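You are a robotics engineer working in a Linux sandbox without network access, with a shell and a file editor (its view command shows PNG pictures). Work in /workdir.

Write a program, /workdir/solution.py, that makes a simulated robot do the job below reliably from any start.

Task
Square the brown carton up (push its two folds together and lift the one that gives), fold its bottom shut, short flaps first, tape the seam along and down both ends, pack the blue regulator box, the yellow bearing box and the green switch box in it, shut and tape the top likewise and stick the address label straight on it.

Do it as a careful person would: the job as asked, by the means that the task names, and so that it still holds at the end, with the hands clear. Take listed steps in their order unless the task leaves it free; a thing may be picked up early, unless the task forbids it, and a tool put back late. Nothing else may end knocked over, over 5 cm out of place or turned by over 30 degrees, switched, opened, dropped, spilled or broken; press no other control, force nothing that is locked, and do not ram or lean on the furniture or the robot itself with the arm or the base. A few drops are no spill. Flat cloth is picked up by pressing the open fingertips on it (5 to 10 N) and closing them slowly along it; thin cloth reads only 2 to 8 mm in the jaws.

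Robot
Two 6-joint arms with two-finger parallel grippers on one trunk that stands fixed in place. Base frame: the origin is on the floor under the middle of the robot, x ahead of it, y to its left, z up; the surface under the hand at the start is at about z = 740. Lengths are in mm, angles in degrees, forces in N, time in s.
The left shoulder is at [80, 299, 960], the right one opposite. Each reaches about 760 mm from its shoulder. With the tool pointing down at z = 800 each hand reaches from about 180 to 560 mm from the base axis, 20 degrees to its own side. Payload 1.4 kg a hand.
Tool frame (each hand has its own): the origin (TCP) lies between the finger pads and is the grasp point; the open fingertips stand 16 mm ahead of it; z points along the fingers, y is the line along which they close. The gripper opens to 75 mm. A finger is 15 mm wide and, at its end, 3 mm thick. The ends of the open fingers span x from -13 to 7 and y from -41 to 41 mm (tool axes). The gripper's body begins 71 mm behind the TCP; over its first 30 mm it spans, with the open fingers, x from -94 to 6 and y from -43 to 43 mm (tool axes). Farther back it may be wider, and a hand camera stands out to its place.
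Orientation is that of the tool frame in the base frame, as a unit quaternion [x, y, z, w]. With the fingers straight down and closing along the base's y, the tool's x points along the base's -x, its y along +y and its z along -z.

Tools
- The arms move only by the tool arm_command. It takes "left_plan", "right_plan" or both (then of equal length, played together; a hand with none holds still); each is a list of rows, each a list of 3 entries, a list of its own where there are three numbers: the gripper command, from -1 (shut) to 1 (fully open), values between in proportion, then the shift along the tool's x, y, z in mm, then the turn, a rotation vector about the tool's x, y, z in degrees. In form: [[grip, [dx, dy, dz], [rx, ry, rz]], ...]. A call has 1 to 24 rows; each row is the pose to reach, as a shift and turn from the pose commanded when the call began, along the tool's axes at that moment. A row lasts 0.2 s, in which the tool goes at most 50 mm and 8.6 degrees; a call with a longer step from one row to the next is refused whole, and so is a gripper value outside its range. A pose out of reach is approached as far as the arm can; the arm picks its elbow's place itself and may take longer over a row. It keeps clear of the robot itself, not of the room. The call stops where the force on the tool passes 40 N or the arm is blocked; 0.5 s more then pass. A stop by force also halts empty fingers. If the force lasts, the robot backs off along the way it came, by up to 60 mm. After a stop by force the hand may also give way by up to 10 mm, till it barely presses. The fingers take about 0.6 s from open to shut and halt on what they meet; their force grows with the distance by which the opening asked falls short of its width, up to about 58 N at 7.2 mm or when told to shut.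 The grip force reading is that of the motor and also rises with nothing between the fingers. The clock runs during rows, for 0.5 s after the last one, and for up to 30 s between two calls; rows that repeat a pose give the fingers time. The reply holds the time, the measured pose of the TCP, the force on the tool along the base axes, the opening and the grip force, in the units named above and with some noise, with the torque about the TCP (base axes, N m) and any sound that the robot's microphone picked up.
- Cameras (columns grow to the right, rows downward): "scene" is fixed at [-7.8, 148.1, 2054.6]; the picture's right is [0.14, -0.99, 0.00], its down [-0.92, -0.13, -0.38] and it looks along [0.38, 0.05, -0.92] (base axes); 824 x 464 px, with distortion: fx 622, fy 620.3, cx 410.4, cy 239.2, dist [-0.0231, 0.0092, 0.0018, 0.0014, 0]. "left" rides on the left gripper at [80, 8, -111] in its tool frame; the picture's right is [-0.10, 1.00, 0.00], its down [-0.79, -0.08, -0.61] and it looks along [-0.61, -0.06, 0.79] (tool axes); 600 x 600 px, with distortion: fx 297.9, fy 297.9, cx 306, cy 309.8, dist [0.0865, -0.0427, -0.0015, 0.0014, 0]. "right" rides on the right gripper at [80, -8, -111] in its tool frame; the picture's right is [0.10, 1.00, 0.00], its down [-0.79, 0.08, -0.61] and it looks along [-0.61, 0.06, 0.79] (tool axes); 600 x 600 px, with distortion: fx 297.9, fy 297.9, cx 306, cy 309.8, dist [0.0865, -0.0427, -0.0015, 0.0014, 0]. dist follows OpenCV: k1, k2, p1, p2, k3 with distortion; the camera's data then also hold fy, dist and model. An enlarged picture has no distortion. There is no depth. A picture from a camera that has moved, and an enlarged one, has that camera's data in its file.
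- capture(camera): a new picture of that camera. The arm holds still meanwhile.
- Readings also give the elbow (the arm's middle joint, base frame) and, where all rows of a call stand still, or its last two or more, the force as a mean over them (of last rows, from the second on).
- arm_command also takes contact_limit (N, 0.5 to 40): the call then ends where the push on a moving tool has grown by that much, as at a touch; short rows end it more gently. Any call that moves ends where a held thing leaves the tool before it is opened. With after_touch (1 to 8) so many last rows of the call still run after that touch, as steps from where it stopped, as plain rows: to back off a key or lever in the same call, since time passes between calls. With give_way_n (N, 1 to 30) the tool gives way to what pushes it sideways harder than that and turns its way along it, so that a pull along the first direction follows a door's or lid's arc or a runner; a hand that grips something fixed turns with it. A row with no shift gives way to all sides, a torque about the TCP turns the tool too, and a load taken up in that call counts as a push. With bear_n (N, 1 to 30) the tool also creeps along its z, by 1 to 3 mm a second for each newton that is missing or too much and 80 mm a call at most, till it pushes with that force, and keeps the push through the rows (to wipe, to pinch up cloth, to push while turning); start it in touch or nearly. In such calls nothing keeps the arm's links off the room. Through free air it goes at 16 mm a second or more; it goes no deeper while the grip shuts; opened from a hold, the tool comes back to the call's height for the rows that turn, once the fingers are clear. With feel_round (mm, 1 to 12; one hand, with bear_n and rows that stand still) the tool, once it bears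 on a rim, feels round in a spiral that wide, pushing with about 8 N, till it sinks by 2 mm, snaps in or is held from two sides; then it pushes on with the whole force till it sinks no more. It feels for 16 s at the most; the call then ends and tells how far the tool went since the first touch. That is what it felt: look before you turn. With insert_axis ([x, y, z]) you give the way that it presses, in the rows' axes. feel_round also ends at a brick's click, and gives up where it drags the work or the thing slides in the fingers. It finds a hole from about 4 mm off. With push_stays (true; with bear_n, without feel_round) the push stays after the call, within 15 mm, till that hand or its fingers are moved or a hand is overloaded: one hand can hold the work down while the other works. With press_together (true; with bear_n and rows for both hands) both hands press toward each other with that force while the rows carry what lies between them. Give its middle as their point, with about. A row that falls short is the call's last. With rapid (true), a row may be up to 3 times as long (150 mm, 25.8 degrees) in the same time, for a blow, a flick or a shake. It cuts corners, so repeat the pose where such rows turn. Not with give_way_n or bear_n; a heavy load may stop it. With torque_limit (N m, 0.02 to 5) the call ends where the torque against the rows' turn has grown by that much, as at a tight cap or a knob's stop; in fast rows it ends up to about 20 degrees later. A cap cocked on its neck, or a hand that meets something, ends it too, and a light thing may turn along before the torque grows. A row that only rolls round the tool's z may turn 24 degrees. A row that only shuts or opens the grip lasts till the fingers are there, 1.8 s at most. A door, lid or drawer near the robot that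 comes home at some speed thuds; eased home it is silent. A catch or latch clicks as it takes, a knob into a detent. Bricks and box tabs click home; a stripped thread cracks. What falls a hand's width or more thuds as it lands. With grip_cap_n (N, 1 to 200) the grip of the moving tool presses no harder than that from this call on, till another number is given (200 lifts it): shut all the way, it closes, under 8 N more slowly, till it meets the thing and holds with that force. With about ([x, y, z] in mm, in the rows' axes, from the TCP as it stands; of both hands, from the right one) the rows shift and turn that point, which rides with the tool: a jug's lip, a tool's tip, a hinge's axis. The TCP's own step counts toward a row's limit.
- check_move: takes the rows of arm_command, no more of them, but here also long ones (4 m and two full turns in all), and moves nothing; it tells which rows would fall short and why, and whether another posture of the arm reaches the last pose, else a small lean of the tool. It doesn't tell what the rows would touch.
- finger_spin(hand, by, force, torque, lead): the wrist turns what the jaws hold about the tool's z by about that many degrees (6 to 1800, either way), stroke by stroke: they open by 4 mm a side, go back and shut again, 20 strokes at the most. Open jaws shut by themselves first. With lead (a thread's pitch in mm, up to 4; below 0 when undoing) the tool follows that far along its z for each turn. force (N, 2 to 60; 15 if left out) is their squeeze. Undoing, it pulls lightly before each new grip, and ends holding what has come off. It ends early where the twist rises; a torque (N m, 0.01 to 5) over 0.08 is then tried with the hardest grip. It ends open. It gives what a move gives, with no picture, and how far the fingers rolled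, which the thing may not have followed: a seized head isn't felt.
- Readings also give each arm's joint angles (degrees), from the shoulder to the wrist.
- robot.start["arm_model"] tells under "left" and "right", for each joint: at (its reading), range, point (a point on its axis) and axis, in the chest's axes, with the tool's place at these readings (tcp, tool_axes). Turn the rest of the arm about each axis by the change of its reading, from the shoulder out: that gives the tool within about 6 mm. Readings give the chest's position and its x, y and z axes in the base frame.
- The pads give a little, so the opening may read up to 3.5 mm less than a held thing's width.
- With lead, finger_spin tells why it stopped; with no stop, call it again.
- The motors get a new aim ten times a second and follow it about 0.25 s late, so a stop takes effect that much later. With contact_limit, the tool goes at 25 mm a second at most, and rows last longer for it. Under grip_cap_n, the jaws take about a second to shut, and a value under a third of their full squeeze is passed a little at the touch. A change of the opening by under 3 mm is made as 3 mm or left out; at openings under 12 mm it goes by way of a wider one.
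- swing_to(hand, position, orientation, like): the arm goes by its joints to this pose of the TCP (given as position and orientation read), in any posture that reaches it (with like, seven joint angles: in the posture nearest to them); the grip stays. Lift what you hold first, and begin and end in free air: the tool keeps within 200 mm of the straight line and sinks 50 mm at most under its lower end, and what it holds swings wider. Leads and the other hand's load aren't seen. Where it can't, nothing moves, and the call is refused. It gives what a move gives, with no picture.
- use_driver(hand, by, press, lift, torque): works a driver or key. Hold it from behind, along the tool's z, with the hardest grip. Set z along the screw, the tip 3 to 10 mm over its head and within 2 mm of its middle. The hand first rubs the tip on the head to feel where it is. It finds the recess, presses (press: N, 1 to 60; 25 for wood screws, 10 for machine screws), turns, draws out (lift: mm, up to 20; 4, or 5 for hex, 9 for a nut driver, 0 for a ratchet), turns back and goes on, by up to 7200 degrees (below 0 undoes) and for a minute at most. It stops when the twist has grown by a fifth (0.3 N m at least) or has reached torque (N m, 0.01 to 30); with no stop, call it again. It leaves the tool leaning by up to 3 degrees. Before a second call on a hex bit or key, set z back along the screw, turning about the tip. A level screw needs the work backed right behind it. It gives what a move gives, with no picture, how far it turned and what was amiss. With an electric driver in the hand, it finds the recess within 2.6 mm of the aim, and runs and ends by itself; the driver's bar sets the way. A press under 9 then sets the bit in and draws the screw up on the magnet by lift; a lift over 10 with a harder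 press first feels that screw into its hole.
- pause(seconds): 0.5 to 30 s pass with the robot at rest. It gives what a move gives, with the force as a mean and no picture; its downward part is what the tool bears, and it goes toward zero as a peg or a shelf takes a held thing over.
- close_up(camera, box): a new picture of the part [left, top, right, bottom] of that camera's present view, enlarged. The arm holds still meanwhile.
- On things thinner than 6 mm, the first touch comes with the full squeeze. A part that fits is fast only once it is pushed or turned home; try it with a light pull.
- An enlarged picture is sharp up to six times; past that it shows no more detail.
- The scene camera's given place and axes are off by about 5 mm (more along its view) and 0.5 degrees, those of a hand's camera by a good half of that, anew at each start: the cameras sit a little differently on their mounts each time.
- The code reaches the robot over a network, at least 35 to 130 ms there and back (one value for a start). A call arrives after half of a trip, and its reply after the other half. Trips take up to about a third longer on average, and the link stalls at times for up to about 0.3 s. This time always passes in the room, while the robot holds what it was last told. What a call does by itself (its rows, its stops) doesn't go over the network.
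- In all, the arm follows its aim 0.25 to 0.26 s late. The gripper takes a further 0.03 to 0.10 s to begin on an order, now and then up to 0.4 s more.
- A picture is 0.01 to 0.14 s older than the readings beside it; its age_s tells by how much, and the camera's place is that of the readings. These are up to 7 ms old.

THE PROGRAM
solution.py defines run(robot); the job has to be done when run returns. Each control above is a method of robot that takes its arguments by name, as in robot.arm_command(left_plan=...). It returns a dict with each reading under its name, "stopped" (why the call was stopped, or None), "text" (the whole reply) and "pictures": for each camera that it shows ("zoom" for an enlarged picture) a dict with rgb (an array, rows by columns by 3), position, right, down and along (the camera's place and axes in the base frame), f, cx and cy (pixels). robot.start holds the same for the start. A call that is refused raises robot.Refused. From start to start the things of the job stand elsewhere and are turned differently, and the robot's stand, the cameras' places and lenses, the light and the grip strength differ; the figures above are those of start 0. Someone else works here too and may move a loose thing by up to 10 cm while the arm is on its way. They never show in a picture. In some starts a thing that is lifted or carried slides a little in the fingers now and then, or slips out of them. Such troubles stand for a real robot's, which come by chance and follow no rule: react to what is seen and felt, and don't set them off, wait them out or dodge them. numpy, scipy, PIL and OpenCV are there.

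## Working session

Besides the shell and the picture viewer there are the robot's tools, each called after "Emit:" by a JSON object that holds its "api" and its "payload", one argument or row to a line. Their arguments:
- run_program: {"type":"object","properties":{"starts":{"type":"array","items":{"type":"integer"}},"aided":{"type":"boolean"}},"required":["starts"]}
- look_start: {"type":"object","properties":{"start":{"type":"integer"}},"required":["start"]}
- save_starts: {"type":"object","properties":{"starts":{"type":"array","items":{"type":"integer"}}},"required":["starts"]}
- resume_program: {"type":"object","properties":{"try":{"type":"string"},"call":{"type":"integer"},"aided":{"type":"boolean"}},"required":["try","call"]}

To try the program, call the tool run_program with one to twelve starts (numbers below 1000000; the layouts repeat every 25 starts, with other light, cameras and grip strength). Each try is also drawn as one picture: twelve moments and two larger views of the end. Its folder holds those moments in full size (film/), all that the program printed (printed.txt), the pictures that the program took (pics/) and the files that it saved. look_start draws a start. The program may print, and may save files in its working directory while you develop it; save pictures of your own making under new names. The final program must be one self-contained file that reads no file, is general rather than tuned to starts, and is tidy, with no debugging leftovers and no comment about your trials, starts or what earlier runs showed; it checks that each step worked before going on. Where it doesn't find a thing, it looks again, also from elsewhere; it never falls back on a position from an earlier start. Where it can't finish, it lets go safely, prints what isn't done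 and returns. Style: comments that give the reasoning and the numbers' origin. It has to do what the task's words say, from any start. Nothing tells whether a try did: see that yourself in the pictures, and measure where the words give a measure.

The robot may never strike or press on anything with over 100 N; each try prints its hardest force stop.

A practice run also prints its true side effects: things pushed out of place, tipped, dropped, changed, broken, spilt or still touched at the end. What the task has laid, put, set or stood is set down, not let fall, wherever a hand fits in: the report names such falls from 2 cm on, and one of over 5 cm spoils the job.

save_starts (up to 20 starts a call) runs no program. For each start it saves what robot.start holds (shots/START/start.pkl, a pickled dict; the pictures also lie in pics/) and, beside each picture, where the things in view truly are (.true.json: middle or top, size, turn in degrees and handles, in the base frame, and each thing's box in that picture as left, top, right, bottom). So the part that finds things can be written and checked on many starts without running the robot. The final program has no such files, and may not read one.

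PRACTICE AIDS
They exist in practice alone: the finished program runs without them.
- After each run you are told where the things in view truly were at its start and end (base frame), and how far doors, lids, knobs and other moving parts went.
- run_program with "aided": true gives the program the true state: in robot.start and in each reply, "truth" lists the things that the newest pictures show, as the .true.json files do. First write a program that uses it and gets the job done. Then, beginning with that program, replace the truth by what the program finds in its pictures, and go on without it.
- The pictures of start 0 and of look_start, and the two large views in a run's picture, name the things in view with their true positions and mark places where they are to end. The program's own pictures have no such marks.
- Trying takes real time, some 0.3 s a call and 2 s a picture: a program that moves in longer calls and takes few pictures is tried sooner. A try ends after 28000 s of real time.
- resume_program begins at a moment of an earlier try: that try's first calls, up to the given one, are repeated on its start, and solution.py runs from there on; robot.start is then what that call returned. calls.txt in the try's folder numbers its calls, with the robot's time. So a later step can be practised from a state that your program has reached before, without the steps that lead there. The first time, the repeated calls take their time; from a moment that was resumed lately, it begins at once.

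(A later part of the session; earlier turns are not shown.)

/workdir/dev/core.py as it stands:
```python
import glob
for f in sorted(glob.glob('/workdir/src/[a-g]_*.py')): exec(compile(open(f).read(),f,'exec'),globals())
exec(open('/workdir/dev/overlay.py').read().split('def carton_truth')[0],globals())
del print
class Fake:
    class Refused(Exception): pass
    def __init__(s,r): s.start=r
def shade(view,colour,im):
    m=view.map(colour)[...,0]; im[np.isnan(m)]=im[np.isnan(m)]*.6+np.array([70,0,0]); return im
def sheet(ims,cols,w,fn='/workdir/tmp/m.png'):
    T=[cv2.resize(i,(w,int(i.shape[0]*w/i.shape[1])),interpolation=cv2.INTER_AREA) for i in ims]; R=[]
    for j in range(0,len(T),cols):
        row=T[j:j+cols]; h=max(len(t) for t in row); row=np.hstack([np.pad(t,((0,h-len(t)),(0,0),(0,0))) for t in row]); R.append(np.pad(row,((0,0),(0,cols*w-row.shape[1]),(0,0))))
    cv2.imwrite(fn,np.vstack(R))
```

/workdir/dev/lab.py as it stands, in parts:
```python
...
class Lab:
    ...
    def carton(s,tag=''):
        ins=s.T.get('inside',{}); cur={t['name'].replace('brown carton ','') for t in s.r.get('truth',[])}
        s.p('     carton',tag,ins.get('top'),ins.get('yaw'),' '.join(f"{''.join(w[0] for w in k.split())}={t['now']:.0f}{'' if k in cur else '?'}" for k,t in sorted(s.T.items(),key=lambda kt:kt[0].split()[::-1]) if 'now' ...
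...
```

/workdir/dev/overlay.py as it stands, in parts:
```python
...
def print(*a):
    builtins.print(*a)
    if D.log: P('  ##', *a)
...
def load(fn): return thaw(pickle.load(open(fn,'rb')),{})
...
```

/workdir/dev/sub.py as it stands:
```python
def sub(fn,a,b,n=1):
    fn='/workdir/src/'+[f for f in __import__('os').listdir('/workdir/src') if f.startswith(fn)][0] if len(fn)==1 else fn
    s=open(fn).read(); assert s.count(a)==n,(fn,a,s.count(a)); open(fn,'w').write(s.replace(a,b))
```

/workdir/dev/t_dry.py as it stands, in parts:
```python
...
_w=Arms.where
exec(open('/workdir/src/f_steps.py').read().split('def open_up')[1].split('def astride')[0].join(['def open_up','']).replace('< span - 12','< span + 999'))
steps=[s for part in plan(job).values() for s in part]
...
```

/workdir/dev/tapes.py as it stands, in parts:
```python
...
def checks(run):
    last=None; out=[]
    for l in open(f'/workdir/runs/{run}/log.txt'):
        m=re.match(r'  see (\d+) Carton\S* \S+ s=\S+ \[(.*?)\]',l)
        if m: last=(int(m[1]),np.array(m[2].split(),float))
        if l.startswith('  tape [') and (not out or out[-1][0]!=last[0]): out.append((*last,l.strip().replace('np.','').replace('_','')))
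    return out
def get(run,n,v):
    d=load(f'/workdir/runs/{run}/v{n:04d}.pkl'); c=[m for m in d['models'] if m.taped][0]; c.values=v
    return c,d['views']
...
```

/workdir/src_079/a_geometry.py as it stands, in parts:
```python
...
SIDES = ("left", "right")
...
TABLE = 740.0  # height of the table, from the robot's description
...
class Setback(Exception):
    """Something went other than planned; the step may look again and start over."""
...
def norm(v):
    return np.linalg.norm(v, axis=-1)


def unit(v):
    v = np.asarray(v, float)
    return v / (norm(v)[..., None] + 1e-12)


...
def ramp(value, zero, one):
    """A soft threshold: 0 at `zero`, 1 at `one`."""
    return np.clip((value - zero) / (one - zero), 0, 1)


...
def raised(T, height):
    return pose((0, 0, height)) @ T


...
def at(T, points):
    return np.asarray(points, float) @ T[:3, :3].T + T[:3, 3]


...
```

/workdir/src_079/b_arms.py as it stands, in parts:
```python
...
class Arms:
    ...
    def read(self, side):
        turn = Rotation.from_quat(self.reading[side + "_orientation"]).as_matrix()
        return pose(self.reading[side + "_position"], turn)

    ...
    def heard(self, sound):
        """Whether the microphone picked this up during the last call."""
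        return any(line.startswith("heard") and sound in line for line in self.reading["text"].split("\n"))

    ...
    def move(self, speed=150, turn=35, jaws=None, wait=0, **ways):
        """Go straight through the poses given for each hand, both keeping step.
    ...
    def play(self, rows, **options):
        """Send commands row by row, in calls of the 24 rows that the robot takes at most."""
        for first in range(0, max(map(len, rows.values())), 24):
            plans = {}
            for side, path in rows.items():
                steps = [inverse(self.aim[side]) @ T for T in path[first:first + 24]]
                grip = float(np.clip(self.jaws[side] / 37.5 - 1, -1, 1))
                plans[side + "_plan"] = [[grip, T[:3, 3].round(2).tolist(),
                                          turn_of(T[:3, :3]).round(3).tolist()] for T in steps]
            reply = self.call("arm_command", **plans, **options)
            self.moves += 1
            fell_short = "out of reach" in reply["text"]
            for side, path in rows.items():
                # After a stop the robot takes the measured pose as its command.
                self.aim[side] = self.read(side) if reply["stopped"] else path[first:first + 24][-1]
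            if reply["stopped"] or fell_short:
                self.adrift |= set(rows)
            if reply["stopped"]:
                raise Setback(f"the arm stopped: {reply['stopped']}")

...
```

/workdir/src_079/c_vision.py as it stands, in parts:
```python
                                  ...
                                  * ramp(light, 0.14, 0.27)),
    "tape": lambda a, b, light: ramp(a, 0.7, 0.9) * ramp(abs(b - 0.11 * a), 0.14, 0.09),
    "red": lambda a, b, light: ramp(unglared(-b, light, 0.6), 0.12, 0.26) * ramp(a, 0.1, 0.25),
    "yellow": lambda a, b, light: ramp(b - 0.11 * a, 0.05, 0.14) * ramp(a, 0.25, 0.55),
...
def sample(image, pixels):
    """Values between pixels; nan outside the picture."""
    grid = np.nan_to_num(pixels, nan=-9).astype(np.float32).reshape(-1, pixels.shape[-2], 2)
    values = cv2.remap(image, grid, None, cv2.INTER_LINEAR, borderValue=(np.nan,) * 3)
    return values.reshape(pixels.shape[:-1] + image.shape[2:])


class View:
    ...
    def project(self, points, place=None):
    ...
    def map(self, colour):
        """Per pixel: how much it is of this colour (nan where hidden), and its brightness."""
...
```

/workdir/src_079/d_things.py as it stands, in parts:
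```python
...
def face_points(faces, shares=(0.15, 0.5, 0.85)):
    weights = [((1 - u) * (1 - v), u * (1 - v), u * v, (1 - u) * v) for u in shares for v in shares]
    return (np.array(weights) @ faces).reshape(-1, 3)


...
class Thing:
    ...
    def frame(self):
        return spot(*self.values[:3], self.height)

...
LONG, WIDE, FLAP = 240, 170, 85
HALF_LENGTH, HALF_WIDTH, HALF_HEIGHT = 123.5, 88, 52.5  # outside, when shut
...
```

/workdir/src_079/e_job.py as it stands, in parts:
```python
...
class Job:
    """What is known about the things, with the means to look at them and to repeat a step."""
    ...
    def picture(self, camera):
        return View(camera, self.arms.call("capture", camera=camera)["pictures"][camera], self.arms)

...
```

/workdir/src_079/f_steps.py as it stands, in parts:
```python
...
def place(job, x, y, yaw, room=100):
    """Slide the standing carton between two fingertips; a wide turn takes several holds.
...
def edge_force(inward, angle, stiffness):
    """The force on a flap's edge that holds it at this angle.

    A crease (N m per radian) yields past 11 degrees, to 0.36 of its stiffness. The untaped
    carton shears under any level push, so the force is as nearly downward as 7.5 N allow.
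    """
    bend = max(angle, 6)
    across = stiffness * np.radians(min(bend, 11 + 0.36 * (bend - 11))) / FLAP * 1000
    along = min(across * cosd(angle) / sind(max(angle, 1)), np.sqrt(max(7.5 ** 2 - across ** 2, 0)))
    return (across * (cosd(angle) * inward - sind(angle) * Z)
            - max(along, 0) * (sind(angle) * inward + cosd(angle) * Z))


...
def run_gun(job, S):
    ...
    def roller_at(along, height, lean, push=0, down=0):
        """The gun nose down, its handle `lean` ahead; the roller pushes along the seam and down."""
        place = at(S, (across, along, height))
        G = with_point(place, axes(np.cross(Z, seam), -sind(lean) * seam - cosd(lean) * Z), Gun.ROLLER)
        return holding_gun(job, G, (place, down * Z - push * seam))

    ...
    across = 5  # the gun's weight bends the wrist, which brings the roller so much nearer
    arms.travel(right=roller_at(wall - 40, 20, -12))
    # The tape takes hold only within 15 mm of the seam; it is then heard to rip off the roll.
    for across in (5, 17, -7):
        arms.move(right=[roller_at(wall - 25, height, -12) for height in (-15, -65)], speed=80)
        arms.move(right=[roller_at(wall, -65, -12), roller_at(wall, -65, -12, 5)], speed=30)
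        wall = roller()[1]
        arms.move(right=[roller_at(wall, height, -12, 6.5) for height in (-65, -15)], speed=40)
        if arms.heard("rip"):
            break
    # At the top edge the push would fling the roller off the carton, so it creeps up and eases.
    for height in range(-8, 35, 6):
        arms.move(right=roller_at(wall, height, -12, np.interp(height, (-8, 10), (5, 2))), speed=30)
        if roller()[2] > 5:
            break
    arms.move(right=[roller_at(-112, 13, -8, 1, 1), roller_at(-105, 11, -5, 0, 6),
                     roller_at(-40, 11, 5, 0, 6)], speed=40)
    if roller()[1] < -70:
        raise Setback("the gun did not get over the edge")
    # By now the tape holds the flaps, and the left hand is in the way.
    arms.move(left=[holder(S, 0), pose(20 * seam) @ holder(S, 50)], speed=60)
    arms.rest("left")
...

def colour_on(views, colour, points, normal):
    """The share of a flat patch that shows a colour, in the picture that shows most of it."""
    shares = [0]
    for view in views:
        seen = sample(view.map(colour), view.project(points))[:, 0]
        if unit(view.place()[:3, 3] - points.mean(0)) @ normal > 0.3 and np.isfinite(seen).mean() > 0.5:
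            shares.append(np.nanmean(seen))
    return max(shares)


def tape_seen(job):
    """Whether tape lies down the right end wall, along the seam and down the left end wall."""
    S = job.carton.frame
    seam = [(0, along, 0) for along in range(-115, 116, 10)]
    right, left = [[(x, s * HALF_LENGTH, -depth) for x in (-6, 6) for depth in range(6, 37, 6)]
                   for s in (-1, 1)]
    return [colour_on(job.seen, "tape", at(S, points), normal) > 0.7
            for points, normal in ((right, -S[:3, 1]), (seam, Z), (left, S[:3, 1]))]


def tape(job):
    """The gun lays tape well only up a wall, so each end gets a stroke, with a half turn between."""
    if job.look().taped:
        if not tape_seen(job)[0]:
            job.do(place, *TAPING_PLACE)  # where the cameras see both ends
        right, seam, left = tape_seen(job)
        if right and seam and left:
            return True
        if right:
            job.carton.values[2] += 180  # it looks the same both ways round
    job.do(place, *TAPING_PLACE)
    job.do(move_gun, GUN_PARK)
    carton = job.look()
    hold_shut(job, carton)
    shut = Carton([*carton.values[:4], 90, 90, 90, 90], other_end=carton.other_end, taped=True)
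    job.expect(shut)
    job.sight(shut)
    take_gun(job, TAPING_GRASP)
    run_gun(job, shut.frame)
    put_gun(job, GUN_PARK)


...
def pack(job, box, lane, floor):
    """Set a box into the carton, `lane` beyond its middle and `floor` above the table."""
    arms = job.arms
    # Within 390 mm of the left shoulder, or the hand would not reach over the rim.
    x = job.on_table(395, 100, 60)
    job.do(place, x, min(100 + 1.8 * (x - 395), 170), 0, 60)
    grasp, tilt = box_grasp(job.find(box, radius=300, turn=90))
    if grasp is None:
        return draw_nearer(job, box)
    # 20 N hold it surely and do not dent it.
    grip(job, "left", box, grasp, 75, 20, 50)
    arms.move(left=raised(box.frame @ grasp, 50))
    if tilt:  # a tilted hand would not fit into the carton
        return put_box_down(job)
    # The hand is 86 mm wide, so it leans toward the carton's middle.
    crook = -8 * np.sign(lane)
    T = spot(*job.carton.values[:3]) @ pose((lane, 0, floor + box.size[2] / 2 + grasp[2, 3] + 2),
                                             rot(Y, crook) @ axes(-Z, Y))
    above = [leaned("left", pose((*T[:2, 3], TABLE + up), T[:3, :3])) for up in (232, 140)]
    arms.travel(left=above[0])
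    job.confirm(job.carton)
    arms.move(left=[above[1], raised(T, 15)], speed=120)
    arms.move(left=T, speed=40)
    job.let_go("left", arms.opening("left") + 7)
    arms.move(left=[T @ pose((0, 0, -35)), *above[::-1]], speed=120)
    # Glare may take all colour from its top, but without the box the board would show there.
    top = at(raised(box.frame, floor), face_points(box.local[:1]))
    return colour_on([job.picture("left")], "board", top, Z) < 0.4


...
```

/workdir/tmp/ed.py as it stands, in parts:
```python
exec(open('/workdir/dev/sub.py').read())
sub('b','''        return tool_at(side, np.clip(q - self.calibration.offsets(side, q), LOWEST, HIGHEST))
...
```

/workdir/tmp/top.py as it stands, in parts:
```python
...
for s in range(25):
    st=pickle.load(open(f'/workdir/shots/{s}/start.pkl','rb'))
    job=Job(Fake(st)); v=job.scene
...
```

```bash
cd /workdir; cat tmp/t_tapec.py; cat dev/sub.py; cat dev/again.py; cat dev/bench.py; python3 - <<'E'
import json,glob
for s in range(25):
    T={}
    for f in glob.glob(f'/workdir/shots/{s}/pics/*.true.json'):
        for t in json.load(open(f))['things']: T[t['name']]=t
    if s==0: print(list(T))
    o=f'{s:2d} '
    for k in ('blue regulator box','yellow bearing box','green switch box','address label','red tape gun'):
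        t=T.get(k); o+=f"{k[:5]}({t['centre'][0]:.0f},{t['centre'][1]:.0f},{t['yaw']:.0f}) " if t else f'{k[:5]}(-) '
    print(o)
E
```

```text
import sys,glob,os
sys.argv=['x']; __name__='x'
exec(open('/workdir/dev/tapes.py').read())
np.set_printoptions(precision=2,suppress=True,linewidth=220)
def contrast(view,P,across):
    im=cv2.GaussianBlur(view.rgb.astype(np.float32),(0,0),1)+4
    im[view.full_size(view.hidden)]=np.nan
    s=np.log(sample(im,view.project(P+np.multiply.outer([-45,-38,-10,0,10,38,45],across)[:,None])))
    a=s[...,0]-s[...,2]
    return a[2:5].mean(0)-a[[0,1,5,6]].mean(0)
for d in sorted(glob.glob('runs/079_*')):
    run=os.path.basename(d)
    for n,v,res in checks(run)[:5]:
        c,views=get(run,n,v); S=c.frame; out=''
        for nm,P,N in (('R',[(0,-HALF_LENGTH,-d) for d in range(12,43,6)],-S[:3,1]),('T',[(0,u,0) for u in range(-110,111,10)],Z),('L',[(0,HALF_LENGTH,-d) for d in range(12,43,6)],S[:3,1])):
            P=at(S,P); out+=' | '+nm
            for w in views:
                f=unit(w.place()[:3,3]-P.mean(0))@N
                if f>.12:
                    k=contrast(w,P,S[:3,0]); out+=f' {w.camera[0]}({f:.1f}) {np.nanmin(k):.2f}..{np.nanmax(k):.2f}'+('?' if np.isnan(k).any() else '')
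        print(run[-2:],n,out.replace('0.','.'))
def sub(fn,a,b,n=1):
    fn='/workdir/src/'+[f for f in __import__('os').listdir('/workdir/src') if f.startswith(fn)][0] if len(fn)==1 else fn
    s=open(fn).read(); assert s.count(a)==n,(fn,a,s.count(a)); open(fn,'w').write(s.replace(a,b))
# again.py [-s] run/vNNNN ... : redo locate with the present code, draw
import sys,time
exec(open('/workdir/dev/core.py').read())
ims=[]; args=[a for a in sys.argv[1:] if a[0]!='-']
for f in args:
    f=f if f.endswith('.pkl') else f+'.pkl'; f=f if f.startswith(('runs','/')) else '/workdir/runs/'+f
    d=load(f); t=time.process_time()
    ms=[]
    for m in d['models']:
        if isinstance(m,Carton): m=Carton(m.values,m.lying,m.other_end,m.taped)
        elif isinstance(m,Gun): v=m.values; m=Gun(); m.values=v
        elif isinstance(m,Box): v,h=m.values,m.height; m=Box(m.name,m.size); m.values,m.height=v,h
        elif isinstance(m,Label): m=Label(m.values,m.height)
        else: m=FlatCarton(m.values)
        ms.append(m)
    s,v,m=locate(ms,d['views'],d['radius'],d['turn'])
    print(f[-22:],type(m).__name__,ms.index(m),round(s,2),v,f'{time.process_time()-t:.1f}s')
    row=[]
    for w in d['views']:
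        im=w.rgb[...,::-1].copy()
        if '-c' in sys.argv: c=w.map(m.colour)[...,0]; im=(im*(.45+.55*np.nan_to_num(c))[...,None]).astype(np.uint8)
        im=draw(w,m,v,im=im)
        if '-s' in sys.argv: im=shade(w,m.colour,im)
        row.append(im[:380] if w.camera!='scene' and '-f' not in sys.argv else im)
    ims.append(strip(row,300))
W=max(i.shape[1] for i in ims); cv2.imwrite('/workdir/tmp/m.png',np.vstack([np.pad(i,((0,0),(0,W-i.shape[1]),(0,0))) for i in ims]))
# bench.py run... : redo every carton look with the present code; errors against truth
exec(open('/workdir/dev/core.py').read())
import sys,time,re
for run in sys.argv[1:]:
    L=open(f'/workdir/runs/{run}/log.txt').read(); E=[];out=[];bad=[]
    for s in re.findall(r'see (\d+) Carton#(\d) (\w+) s=([\d.]+) \[([^\]]+)\].*TRUE mid\[([^\]]+)\](.*)',L):
        d=load(f'/workdir/runs/{run}/v{int(s[0]):04d}.pkl'); ms=[Carton(m.values,m.lying,m.other_end,m.taped) for m in d['models']]
        sup,v,m=locate(ms,d['views'],d['radius'],d['turn']); t=np.array(s[5].split(),float); o=np.array(s[4].split(),float)
        E.append([*(v[:2]-t[:2]),*(o[:2]-t[:2]),sup,float(s[3]),int(s[0])])
        if ms.index(m)!=int(s[1]): bad.append(f'{s[0]}:{s[1]}->{ms.index(m)} {v} {s[6][-70:]}')
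    E=np.array(E); n=E[:,:2]-np.median(E[:,:2],0); o=E[:,2:4]-np.median(E[:,2:4],0)
    print(run,len(E),'new rms',np.sqrt((n**2).mean(0)).round(2),'old',np.sqrt((o**2).mean(0)).round(2),'support',E[:,4].mean().round(3),E[:,4].min().round(2),'old',E[:,5].mean().round(3),E[:,5].min())
    print('  worst',[(int(E[i,6]),n[i].round().tolist(),round(E[i,4],2)) for i in np.argsort(-norm(n))[:6]])
    for b in bad: print('  ',b)
['blue regulator box', 'brown carton inside', 'yellow bearing box', 'green switch box', 'address label', 'brown carton back bottom flap', 'brown carton back wall', 'brown carton left bottom flap', 'brown carton front bottom flap', 'brown carton left wall', 'brown carton back top flap', 'red tape gun', 'brown carton left top flap', 'brown carton front top flap']
 0 blue (582,418,102) yello(358,490,-133) green(677,339,87) addre(690,-60,-90) red t(499,-246,10) 
 1 blue (467,409,-72) yello(567,297,8) green(505,523,108) addre(685,-66,-86) red t(430,-204,10) 
 2 blue (379,483,42) yello(663,393,93) green(616,486,-111) addre(740,-10,-90) red t(549,-196,10) 
 3 blue (434,361,-102) yello(611,244,71) green(613,419,91) addre(640,-60,-90) red t(449,-246,10) 
 4 blue (514,395,-141) yello(368,415,-110) green(628,382,-116) addre(640,-60,-90) red t(449,-246,10) 
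 5 blue (516,361,102) yello(360,398,15) green(626,281,-158) addre(640,-60,-90) red t(449,-246,10) 
 6 blue (288,390,-113) yello(583,482,-114) green(434,479,-179) addre(673,-89,-97) red t(447,-203,15) 
 7 blue (384,498,164) yello(699,312,-110) green(715,176,-180) addre(740,-10,-90) red t(549,-196,10) 
 8 blue (488,485,-70) yello(688,211,-159) green(622,488,67) addre(740,-60,-90) red t(549,-246,10) 
 9 blue (307,490,72) yello(430,336,29) green(608,316,107) addre(640,-60,-90) red t(449,-246,10) 
10 blue (449,550,69) yello(328,417,-65) green(583,416,159) addre(690,-10,-90) red t(499,-196,10) 
11 blue (662,455,147) yello(572,426,93) green(678,338,36) addre(737,-72,-65) red t(505,-223,8) 
12 blue (617,525,84) yello(675,432,85) green(410,519,2) addre(725,-22,-92) red t(499,-168,21) 
13 blue (299,330,-7) yello(342,458,-66) green(424,339,-6) addre(725,-47,-98) red t(409,-246,5) 
14 blue (294,389,112) yello(452,474,107) green(540,398,-144) addre(686,-78,-94) red t(420,-239,14) 
15 blue (413,441,48) yello(657,326,72) green(611,522,148) addre(726,-35,-91) red t(472,-173,2) 
16 blue (698,502,-147) yello(546,391,-114) green(712,397,-68) addre(740,-10,-90) red t(549,-196,10) 
17 blue (553,502,19) yello(620,359,168) green(710,410,107) addre(754,-70,-79) red t(-) 
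18 blue (560,21,17) yello(629,-133,-127) green(689,-35,-84) addre(403,-506,-119) red t(189,-545,-32) 
19 blue (438,477,-26) yello(539,416,109) green(656,438,-166) addre(740,0,-105) red t(486,-162,19) 
20 blue (323,453,159) yello(486,378,78) green(597,474,-150) addre(646,-55,-98) red t(452,-246,15) 
21 blue (385,535,139) yello(634,413,7) green(631,235,-80) addre(690,40,-90) red t(499,-146,10) 
22 blue (451,342,-110) yello(476,521,34) green(633,328,-16) addre(765,-57,-93) red t(536,-214,-6) 
23 blue (408,494,54) yello(472,391,-160) green(538,320,-3) addre(752,-72,-70) red t(456,-226,8) 
24 blue (536,518,-93) yello(525,385,-171) green(692,131,57) addre(781,-52,-90) red t(-) 
```

View /workdir/start0/pics/000_scene.png

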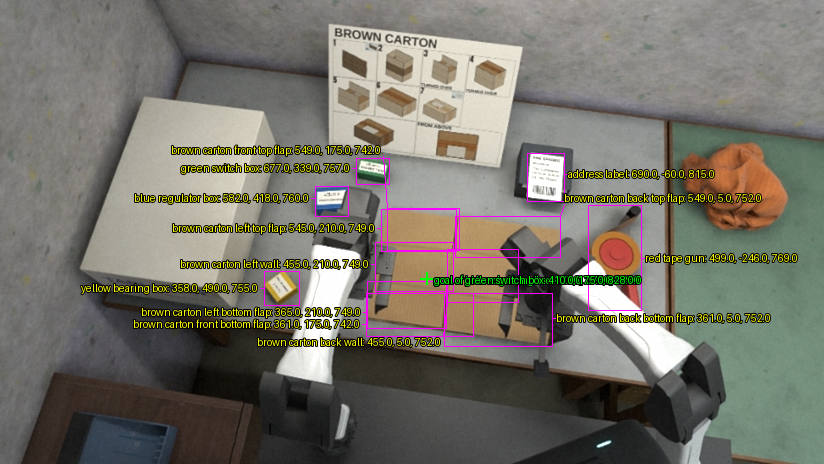

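```bash
cd /workdir; cat dev/topview.py; cat > tmp/t_top.py <<'E'
exec(open('/workdir/dev/core.py').read())
import json
ims=[]
for s in range(25):
    st=pickle.load(open(f'/workdir/shots/{s}/start.pkl','rb')); job=Job(Fake(st)); v=job.scene
    x,y=np.meshgrid(np.arange(900,150,-3.),np.arange(900,0,-3.),indexing='ij')
    im=np.nan_to_num(sample(v.rgb.astype(np.float32),v.project(np.dstack([x,y,0*x+TABLE]))))[...,::-1].astype(np.uint8).copy()
    for yy in (500,600): cv2.line(im,((900-yy)//3,0),((900-yy)//3,8),(0,0,255),1)
    cv2.putText(im,str(s),(260,20),0,.6,(0,0,255),2); ims.append(im)
sheet(ims,5,300)
E
python3 tmp/t_top.py
```

```text
from lab import *
import json,sys
tiles=[]
for i in map(int,sys.argv[1:]):
    st=pickle.load(open(f'/workdir/shots/{i}/start.pkl','rb')); cam=st['pictures']['scene']
    ys=np.arange(800,-800,-4.); xs=np.arange(950,50,-4.)
    P=np.stack([*np.meshgrid(xs,ys,indexing='ij'),np.full((len(xs),len(ys)),745.)],-1)
    uv=project(cam,P).astype(np.float32); im=cv2.remap(cam['rgb'],uv[...,0],uv[...,1],cv2.INTER_LINEAR)[...,::-1].copy()
    f=lambda x,y:(int((800-y)/4),int((950-x)/4))
    cv2.rectangle(im,f(430+136,160),f(430-136,-80),(255,255,0),1); cv2.putText(im,str(i),(3,14),0,.5,(0,255,255),1)
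    cv2.rectangle(im,f(492,-317),f(368,-624),(0,0,255),1); [cv2.line(im,f(x,420),f(x,340),(0,255,0),1) for x in (250,300,350)]
    tiles.append(im)
while len(tiles)%5: tiles.append(tiles[0]*0)
cv2.imwrite('/workdir/tmp/m.png',np.vstack([np.hstack(tiles[i:i+5]) for i in range(0,len(tiles),5)]))
```

View /workdir/tmp/m.png

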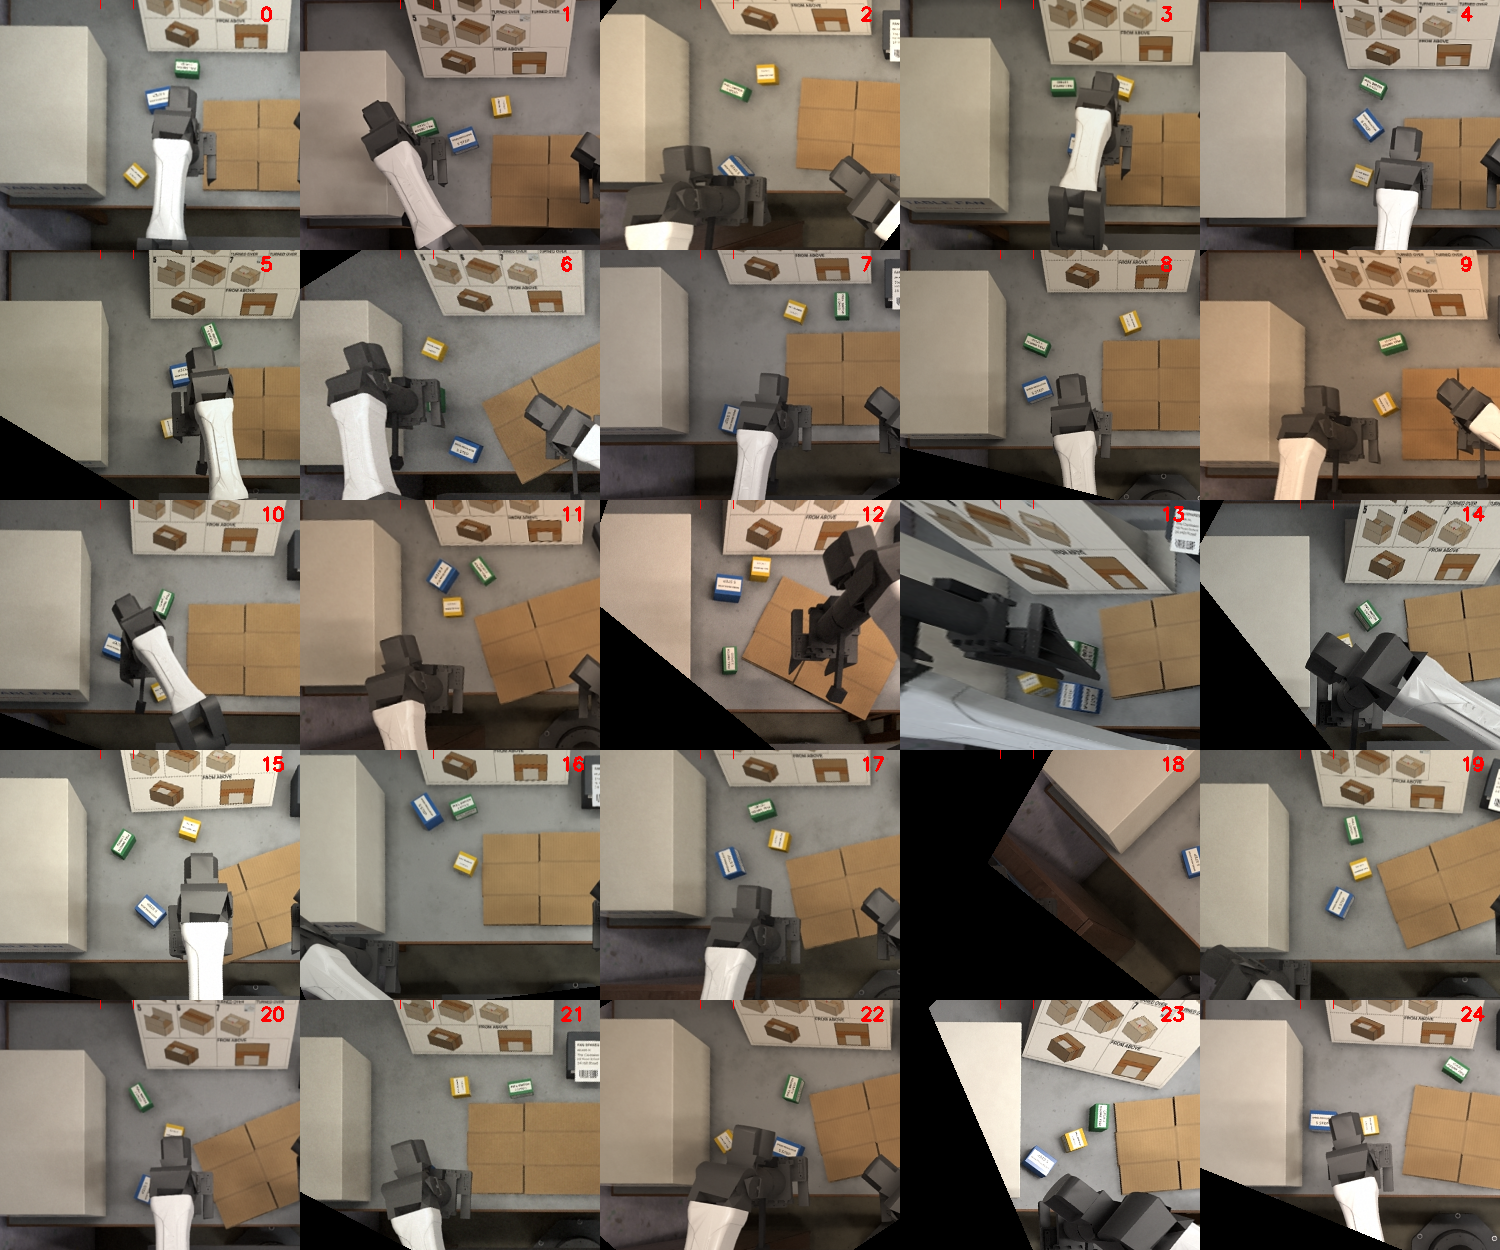

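```bash
cd /workdir; cat > tmp/e1.py <<'E'
exec(open('/workdir/dev/sub.py').read())
# 1 tape check
sub('c','''    "tape": lambda a, b, light: ramp(a, 0.7, 0.9) * ramp(abs(b - 0.11 * a), 0.14, 0.09),
''','''    "warmth": lambda a, b, light: a,
''')
s=open('/workdir/src/f_steps.py').read()
i,j=s.index('def colour_on('),s.index('def tape(job)')
s=s[:i]+'''def tape_seen(job):
    """Whether tape lies down the right end wall, along the seam and down the left end wall.

    Shade and glare change its colour, but it stays warmer than the board beside it, by 0.23 or more.
    """
    S = job.carton.frame

    def taped(points, normal):
        rows = at(S, np.add(points, np.multiply.outer((-8, 8, -42, 42), X)[:, None]))
        contrast = np.zeros(len(points))
        for view in job.seen:
            if unit(view.place()[:3, 3] - rows.mean((0, 1))) @ normal > 0.22:
                warmth = sample(view.map("warmth"), view.project(rows))[..., 0]
                contrast = np.fmax(contrast, warmth[:2].mean(0) - warmth[2:].mean(0))
        return np.mean(contrast > 0.15) > 0.7

    right, left = [taped([(0, s * HALF_LENGTH, -depth) for depth in range(12, 43, 3)], s * S[:3, 1])
                   for s in (-1, 1)]
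    return right, taped([(0, along, 0) for along in range(-110, 111, 5)], Z), left


'''+s[j:]
open('/workdir/src/f_steps.py','w').write(s)
sub('f','''    top = at(raised(box.frame, floor), face_points(box.local[:1]))
    return colour_on([job.picture("left")], "board", top, Z) < 0.4
''','''    view = job.picture("left")
    top = view.project(at(raised(box.frame, floor), face_points(box.local[:1])))
    return np.nan_to_num(sample(view.map("board"), top)[:, 0]).mean() < 0.4
''')
# 2 no rip
sub('f','''        if arms.heard("rip"):
            break
''','''        if arms.heard("rip"):
            break
    else:  # the gun may have slid in the jaws, so it is put down and taken anew
        arms.move(right=[roller_at(wall - 25, -15, -12), roller_at(wall - 40, 40, -12)], speed=80)
        raise Setback("the tape does not take hold")
''')
# 4 stops
sub('b','''            if reply["stopped"] or fell_short:
                self.adrift |= set(rows)
            if reply["stopped"]:
''','''            if "out of reach" in reply["text"]:
                self.adrift |= set(rows)
            if reply["stopped"]:
                self.adrift = set(SIDES)  # a hand that only held still may be stopped as well
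''')
sub('b','''            fell_short = "out of reach" in reply["text"]
''','')
# 9
sub('f','''    across = stiffness * np.radians(min(bend, 11 + 0.36 * (bend - 11))) / FLAP * 1000
''','''    across = stiffness * np.radians(min(bend, 11 + 0.36 * (bend - 11))) / FLAP * 1000
    across = min(across, 8.8)  # any more, the wrist trails so far that the robot takes it for blocked
''')
E
python3 tmp/e1.py
cat > tmp/t_tape2.py <<'E'
import sys,glob,os
sys.argv=['x']; __name__='x'
exec(open('/workdir/dev/tapes.py').read())
class J: pass
for d in sorted(glob.glob('runs/07[79]_*')):
    run=os.path.basename(d); o=''
    for n,v,res in checks(run)[:7]:
        j=J(); j.carton,j.seen=get(run,n,v); r=tape_seen(j)
        o+=f" {n}:{''.join('T' if x else '-' for x in r)}/{''.join('T' if 'True' in x else '-' for x in res[5:].split(','))}"
    print(run,o)
E
python3 tmp/t_tape2.py; grep -n "edge_force\|8.8" src/f_steps.py; python3 -c "
import numpy as np
for k,a in ((1.15,90),(1.15,80),(.72,138)): print(k*np.radians(11+.36*(a-11))/85*1000)"
```

```text
383:def edge_force(inward, angle, stiffness):
391:    across = min(across, 8.8)  # any more, the wrist trails so far that the robot takes it for blocked
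409:    force = edge_force(inward, angle, 1.15 if flap in ("near", "far") else 0.72)
9.313076888641742
8.462998876493916
8.385465191134733Traceback (most recent call last):
  File "/workdir/tmp/t_tape2.py", line 8, in <module>
    j=J(); j.carton,j.seen=get(run,n,v); r=tape_seen(j)
                           ~~~^^^^^^^^^
  File "<string>", line 12, in get
IndexError: list index out of range
```

```bash
cd /workdir; for d in runs/079_*; do echo "$(basename $d) $(grep -E '^  see [0-9]+ (Gun|Box|Label)' $d/log.txt | sed -E 's/  see ([0-9]+) (.)[a-z]+#. ([a-z]+) s=0?\.?([0-9.]+).*/\2\4/' | tr '\n' ' ')"; done; grep -hE "peel_label|stick_label|Label" runs/079_start27/log.txt runs/079_start34/log.txt | cut -c1-200 | head -70
```

```text
079_start27 L82 G86 G88 G89 G88 G94 G85 G90 G86 G90 G87 B93 B94 B86 B80 B68 B91 B93 B85 B90 B87 G90 G85 G90 G85 L79 L79 L93 G90 G90 G89 
079_start29 L90 G94 G92 G90 G87 G84 G81 G80 G82 G88 G84 B66 B88 B85 B81 B00 B89 B75 B00 B64 B82 B72 B72 B63 B86 B00 B93 B80 G80 G84 G88 G86 L90 L91 L92 G91 G86 G88 
079_start34 L88 G89 G88 G87 G61 G13 G78 G76 G72 G75 G73 B76 B92 B70 B80 B94 B89 B92 B76 G75 G75 G76 G74 L88 L90 L31 L21 L15 L17 L22 L31 L20 L20 L15 L17 L24 L30 L23 L20 L15 L16 L22 L15 L25 L20 L16 L17 L24 L30 L20 L20 L18 L17 L23 L32 L24 L20 L15 L17 L24 L22 
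079_start36 L74 G91 G91 G90 G83 G85 G81 G85 G82 B94 B78 B81 B84 B83 B74 B91 B80 B75 B87 G85 G81 G83 G82 L75 L75 L93 G85 G82 G88 
079_start38 L91 G75 G75 G82 G82 G90 G79 G86 G75 B00 B71 B87 B53 B76 B52 B84 B83 B87 G87 G75 G87 G79 G89 G76 G87 G74 G87 G76 G89 G76 G87 G76 
079_start42 L91 G89 G94 G91 G72 G87 G81 G80 G85 G83 G85 G80 G83 G87 G83 G83 G83 G80 G85 
079_start44 L88 G82 G83 G80 G89 G91 G86 G91 G86 B72 B88 B74 B77 B93 B83 B64 B86 B46 B88 B88 G89 G87 G91 G77 G77 G77 G69 G78 G71 G77 G68 G72 G77 G69 G69 G76 
079_start45 L85 G90 G90 G90 G79 G85 G81 G85 G83 
079_start47 L86 G90 G91 G91 G88 G00 G89 G84 G00 G88 G87 B95 B94 B67 B62 B65 B66 B65 B71 B64 B69 B67 B84 
079_start49 L90 G94 G92 G91 G82 G92 G81 G89 G80 B67 B79 B86 B80 B94 B82 B95 B91 
  see 39 Label#0 slr s=0.82 [732.9  -4.6   0.8] (0.8s) TRUE [740.0, -10.0, 815.0] yaw-90 tilt0
STEP 867 t=1618 [25] peel_label  #0
  see 870 Label#0 slr s=0.79 [731.9  -4.4   0.7] (0.5s) TRUE [740.0, -10.0, 815.0] yaw-90 tilt0
    872 peel_label:1860 r tip[625 -12 870] e[-2 -3  2] r[-0  0  0] F[-3 -2  2] o36.0
  see 875 Label#0 slr s=0.79 [733.   -4.3   0.8] (0.6s) TRUE [740.0, -10.0, 815.0] yaw-90 tilt0
    876 peel_label:1862 r tip[646 -13 816] e[-4 -4  3] r[-0  0  0] F[-6 -3  4] o36.0
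    877 peel_label:1862 r tip[651  -8 817] e[-2 -4  7] r[ 0 -0  0] F[-4 -2  2] o36.0
    878 peel_label:1863 r tip[688  -9 820] e[-2 -1  7] r[ 1 -1 -0] F[-10  -4   4] o36.0
    879 peel_label:1863 r tip[690  -8 813] e[-1 -1  7] r[ 0 -0 -0] F[-8 -4  4] o36.0
    880 peel_label:1864 r tip[692  -7 826] e[ 1  0 20] r[ 1 -2 -1] F[-8 -4  4] o0.2
    882 peel_label:1866 r tip[558 -11 904] e[ 1 -1 -5] r[-0 -0  0] F[ 4  2 -2] o0.2
STEP 883 t=1645 [25] peel_label  #1
    885 peel_label:1855 r tip[ 287 -253 1028] e[ 0 -2 -0] r[-0  0 -0] F[-0  1 -1] o0.2
STEP 888 t=1658 [26] stick_label  #0
    892 stick_label:1886 r tip[363 214 952] e[-2 -5  3] r[-0  0  0] F[-4 -5  0] o0.2
    895 stick_label:1888 r tip[365 216 931] e[ 0 -3  8] r[ 1 -0  0] F[ 0 -0  3] o0.2
    896 stick_label:1888 r tip[365 218 923] e[ 1 -4  8] r[ 0 -0  0] F[ 1 -1  2] o0.2
    897 stick_label:1889 r tip[366 199 861] e[ 0  2 13] r[ 1 -0 -0] F[-1 -0  2] o0.2
    898 stick_label:1890 l tip[361 260 907] e[-1  1  2] r[-1  0  0] F[-4 -1 -1] o44.8
    899 stick_label:1891 l tip[362 262 847] e[12 -3 16] r[-2 -3  0] F[ 1 -0  9] o44.8
    900 stick_label:1893 r tip[364 198 859] e[-1  1 10] r[1 0 0] F[-1  0  2] o12.2
    901 stick_label:1894 r tip[365 143 873] e[-1  1 -5] r[-0  0 -0] F[ 5  4 -3] o12.2
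    902 stick_label:1895 r tip[369  10 935] e[ 3 -2 -3] r[-0  0 -0] F[ 6  2 -3] o12.2
    904 stick_label:1896 l tip[361 187 866] e[-2  3 -4] r[-0  1  0] F[-0  0 -2] o44.8
    905 stick_label:1899 l tip[362 186 922] e[-0  2 -3] r[-0  1  0] F[-4  1 -3] o44.8
STEP 906 t=1697 [26] stick_label  #1
  see 914 Label#0 slr s=0.93 [357.8 241.8  90.5] (0.5s) TRUE [367.0, 241.0, 845.0] yaw0 tilt0
  see 39 Label#0 slr s=0.88 [647.6 -61.3  -0.3] (0.8s) TRUE [640.0, -60.0, 815.0] yaw-90 tilt0
STEP 816 t=1496 [25] peel_label  #0
  see 819 Label#0 slr s=0.88 [648.5 -60.1   0.1] (0.5s) TRUE [640.0, -60.0, 815.0] yaw-90 tilt0
    821 peel_label:1860 r tip[544 -63 873] e[ 1 -0  4] r[-0 -0  0] F[-1 -1  3] o35.9
  see 824 Label#0 slr s=0.90 [649.  -59.6  -0.2] (0.5s) TRUE [640.0, -60.0, 815.0] yaw-90 tilt0
    825 peel_label:1862 r tip[562 -65 814] e[-4 -2  1] r[-0  0 -0] F[-4 -2  4] o35.9
    826 peel_label:1862 r tip[568 -62 816] e[-2 -0  3] r[ 0 -0 -0] F[-2 -1  2] o35.9
    827 peel_label:1863 r tip[605 -63 820] e[-1  0  6] r[ 0 -1 -0] F[-4 -1  2] o35.9
    828 peel_label:1863 r tip[605 -64 808] e[-3 -1  1] r[-0  0 -0] F[-3 -2  2] o35.9
    829 peel_label:1864 r tip[609 -62 823] e[ 2  2 15] r[ 1 -2 -0] F[-1  1 -0] o0.0
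  ## peel_label: the arm stopped: stopped in row 2 (right hand): the force on the tool passed its limit at 40 N (the readings are from after the stop); the commanded pose is now the measured one
STEP 831 t=1517 [25] peel_label  #1
  see 834 Label#0 slr s=0.31 [ 638.6 -152.6   -3.2] (0.9s) TRUE [604.0, -61.0, 861.0] yaw-90 tilt38
  see 840 Label#0 slr s=0.21 [670.9 -46.8  -1.3] (0.9s) TRUE [552.0, -114.0, 936.0] yaw-10 tilt75
  see 844 Label#0 slr s=0.15 [671.7 -72.   -0. ] (1.0s) TRUE [484.0, -80.0, 925.0] yaw26 tilt90
  see 848 Label#0 slr s=0.17 [565.  -70.4  -0.1] (0.8s) TRUE [602.0, -129.0, 966.0] yaw-15 tilt72
  see 852 Label#0 slr s=0.22 [639.7 102.  -24.7] (1.0s) TRUE [582.0, -151.0, 938.0] yaw92 tilt105
  see 857 Label#0 slr s=0.31 [ 674.2 -156.5    0.7] (0.9s) TRUE [536.0, -38.0, 943.0] yaw-50 tilt74
  ## peel_label: the label is not to be seen
STEP 859 t=1554 [25] peel_label  #2
  see 862 Label#0 slr s=0.20 [ 621.7 -141.6    3.9] (1.0s) TRUE [526.0, -33.0, 1034.0] yaw-53 tilt68
  see 866 Label#0 slr s=0.20 [670.7 -38.1  -1.1] (1.0s) TRUE [551.0, -114.0, 951.0] yaw-10 tilt74
  see 870 Label#0 slr s=0.15 [565.8 -58.6  -0.3] (0.9s) TRUE [482.0, -82.0, 924.0] yaw26 tilt90
  see 874 Label#0 slr s=0.17 [565.1 -75.9  -0.2] (0.9s) TRUE [606.0, -132.0, 966.0] yaw-15 tilt72
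  see 878 Label#0 slr s=0.24 [639.8 102.3 -24.6] (1.0s) TRUE [583.0, -151.0, 937.0] yaw93 tilt105
  see 883 Label#0 slr s=0.30 [ 679.7 -156.9    1.9] (0.9s) TRUE [535.0, -38.0, 940.0] yaw-50 tilt74
  ## peel_label: the label is not to be seen
STEP 885 t=1587 [25] peel_label  #3
  see 888 Label#0 slr s=0.23 [ 678.3 -141.8    4.5] (1.0s) TRUE [525.0, -33.0, 1033.0] yaw-53 tilt69
  see 892 Label#0 slr s=0.20 [670.9 -40.2  -1.4] (1.0s) TRUE [551.0, -113.0, 948.0] yaw-10 tilt74
  see 896 Label#0 slr s=0.15 [671.7 -71.7   0. ] (1.0s) TRUE [483.0, -80.0, 924.0] yaw26 tilt90
  see 900 Label#0 slr s=0.16 [671.  -46.6   0.1] (1.0s) TRUE [608.0, -132.0, 968.0] yaw-15 tilt72
  see 904 Label#0 slr s=0.22 [639.1 102.6 -24.6] (1.0s) TRUE [582.0, -152.0, 939.0] yaw92 tilt105
  see 909 Label#0 slr s=0.15 [636.4 104.  -24.4] (0.9s) TRUE [535.0, -39.0, 938.0] yaw-50 tilt74
  ## peel_label: the label is not to be seen
STEP 911 t=1620 [25] peel_label  #4
  see 914 Label#0 slr s=0.25 [ 677.5 -142.2    4.1] (1.0s) TRUE [525.0, -34.0, 1028.0] yaw-53 tilt68
  see 918 Label#0 slr s=0.20 [670.6 -42.1  -1.7] (1.0s) TRUE [551.0, -114.0, 946.0] yaw-10 tilt74
  see 922 Label#0 slr s=0.16 [565.6 -56.2   1. ] (0.9s) TRUE [482.0, -81.0, 923.0] yaw26 tilt90
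  see 926 Label#0 slr s=0.17 [564.9 -75.9  -0.2] (1.0s) TRUE [604.0, -132.0, 967.0] yaw-15 tilt72
  see 930 Label#0 slr s=0.24 [639.6 102.6 -24.5] (1.0s) TRUE [582.0, -152.0, 937.0] yaw92 tilt105
  see 935 Label#0 slr s=0.30 [ 678.8 -156.7    1.5] (0.9s) TRUE [535.0, -38.0, 939.0] yaw-50 tilt74
  ## peel_label: the label is not to be seen
```

```bash
cd /workdir; sed -i 's/07\[79\]/079/' tmp/t_tape2.py; sed -i 's/for n,v,res in checks(run)\[:7\]:/for n,v,res in checks(run)[:8]:\n      try:/; s/^        j=J()/        j=J()/' tmp/t_tape2.py; echo '      except IndexError: pass' > /dev/null; python3 - <<'E'
s=open('/workdir/tmp/t_tape2.py').read().replace("    print(run,o)","      except IndexError: o+=' ?'\n    print(run,o)")
open('/workdir/tmp/t_tape2.py','w').write(s)
E
python3 tmp/t_tape2.py; ls runs/079_start34/ | grep -v "^v\|^mark" ; ls runs/079_start34/pics | wc -l; ls runs/079_start34/pics | sed -n 1,6p; ls runs/06[5-6]*/pics | head -40
```

```text
079_start27  298:TT-/TT- 403:-TT/-TT 450:TTT/TTT 753:TT-/TT- 849:TTT/TTT
079_start29  383:TT-/TT- 480:TTT/TTT 818:TT-/TT- 916:TTT/TTT
079_start34  325:TT-/TT- 422:TTT/TTT 701:TT-/TT- 798:TTT/TTT
079_start36  298:TT-/TT- 395:TTT/TTT 698:TT-/TT- 795:TTT/TTT
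079_start38  299:TT-/TT- 396:TTT/TTT 671:TT-/TT- 768:TTT/-TT 815:TTT/-TT 862:TTT/-TT 909:TTT/-TT 957:TTT/-TT
079_start42  295:TT-/T-- 392:TTT/--T 409:TTT/--T 457:TTT/--T 506:TTT/--T 523:TTT/--T 571:TTT/--T 619:TTT/--T
079_start44  298:TT-/TT- 395:TTT/TTT
079_start45  313:TT-/TT- 411:TTT/TTT
079_start47  306:TT-/TT- 410:TTT/TTT
079_start49  297:TT-/TT- 394:TTT/TTT
cal0035.pkl
cal0132.pkl
calls.txt
film
film.png
in0504.jpg
in0528.jpg
in0563.jpg
log.txt
pics
printed.txt
solution.py
824
000_left.json
000_left.png
000_right.json
000_right.png
000_scene.json
000_scene.png
runs/065_start0/pics:
572_scene.json
572_scene.png
581_scene.json
581_scene.png
586_right.json
586_right.png
587_left.json
587_left.png
589_right.json
589_right.png
590_left.json
590_left.png
591_zoom.json
591_zoom.png
594_scene.json
594_scene.png
595_zoom.json
595_zoom.png
597_scene.json
597_scene.png
598_left.json
598_left.png
600_scene.json
600_scene.png
601_left.json
601_left.png
603_scene.json
603_scene.png
604_left.json
604_left.png
605_right.json
605_right.png

runs/066_start0/pics:
584_scene.json
584_scene.png
588_right.json
588_right.png
590_right.json
```

```bash
cd /workdir; cat > tmp/t_lab.py <<'E'
exec(open('/workdir/dev/core.py').read())
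ims=[]
for run,n in (('079_start34',824),('079_start27',875),('079_start34',819)):
    d=load(f'/workdir/runs/{run}/v{n:04d}.pkl'); m=d['models'][0]
    for w in d['views']:
        if w.camera=='scene' and n!=819: continue
        p=w.project(m.frame[:3,3][None])[0]; r=int(110*w.focal[0]/norm(w.place()[:3,3]-m.frame[:3,3]))
        im=cv2.getRectSubPix(w.rgb[...,::-1].copy(),(2*r,2*r),tuple(p)); ims.append(cv2.resize(im,(400,400),interpolation=cv2.INTER_CUBIC))
sheet(ims,4,400)
E
python3 tmp/t_lab.py
```

```text
(no output)
```

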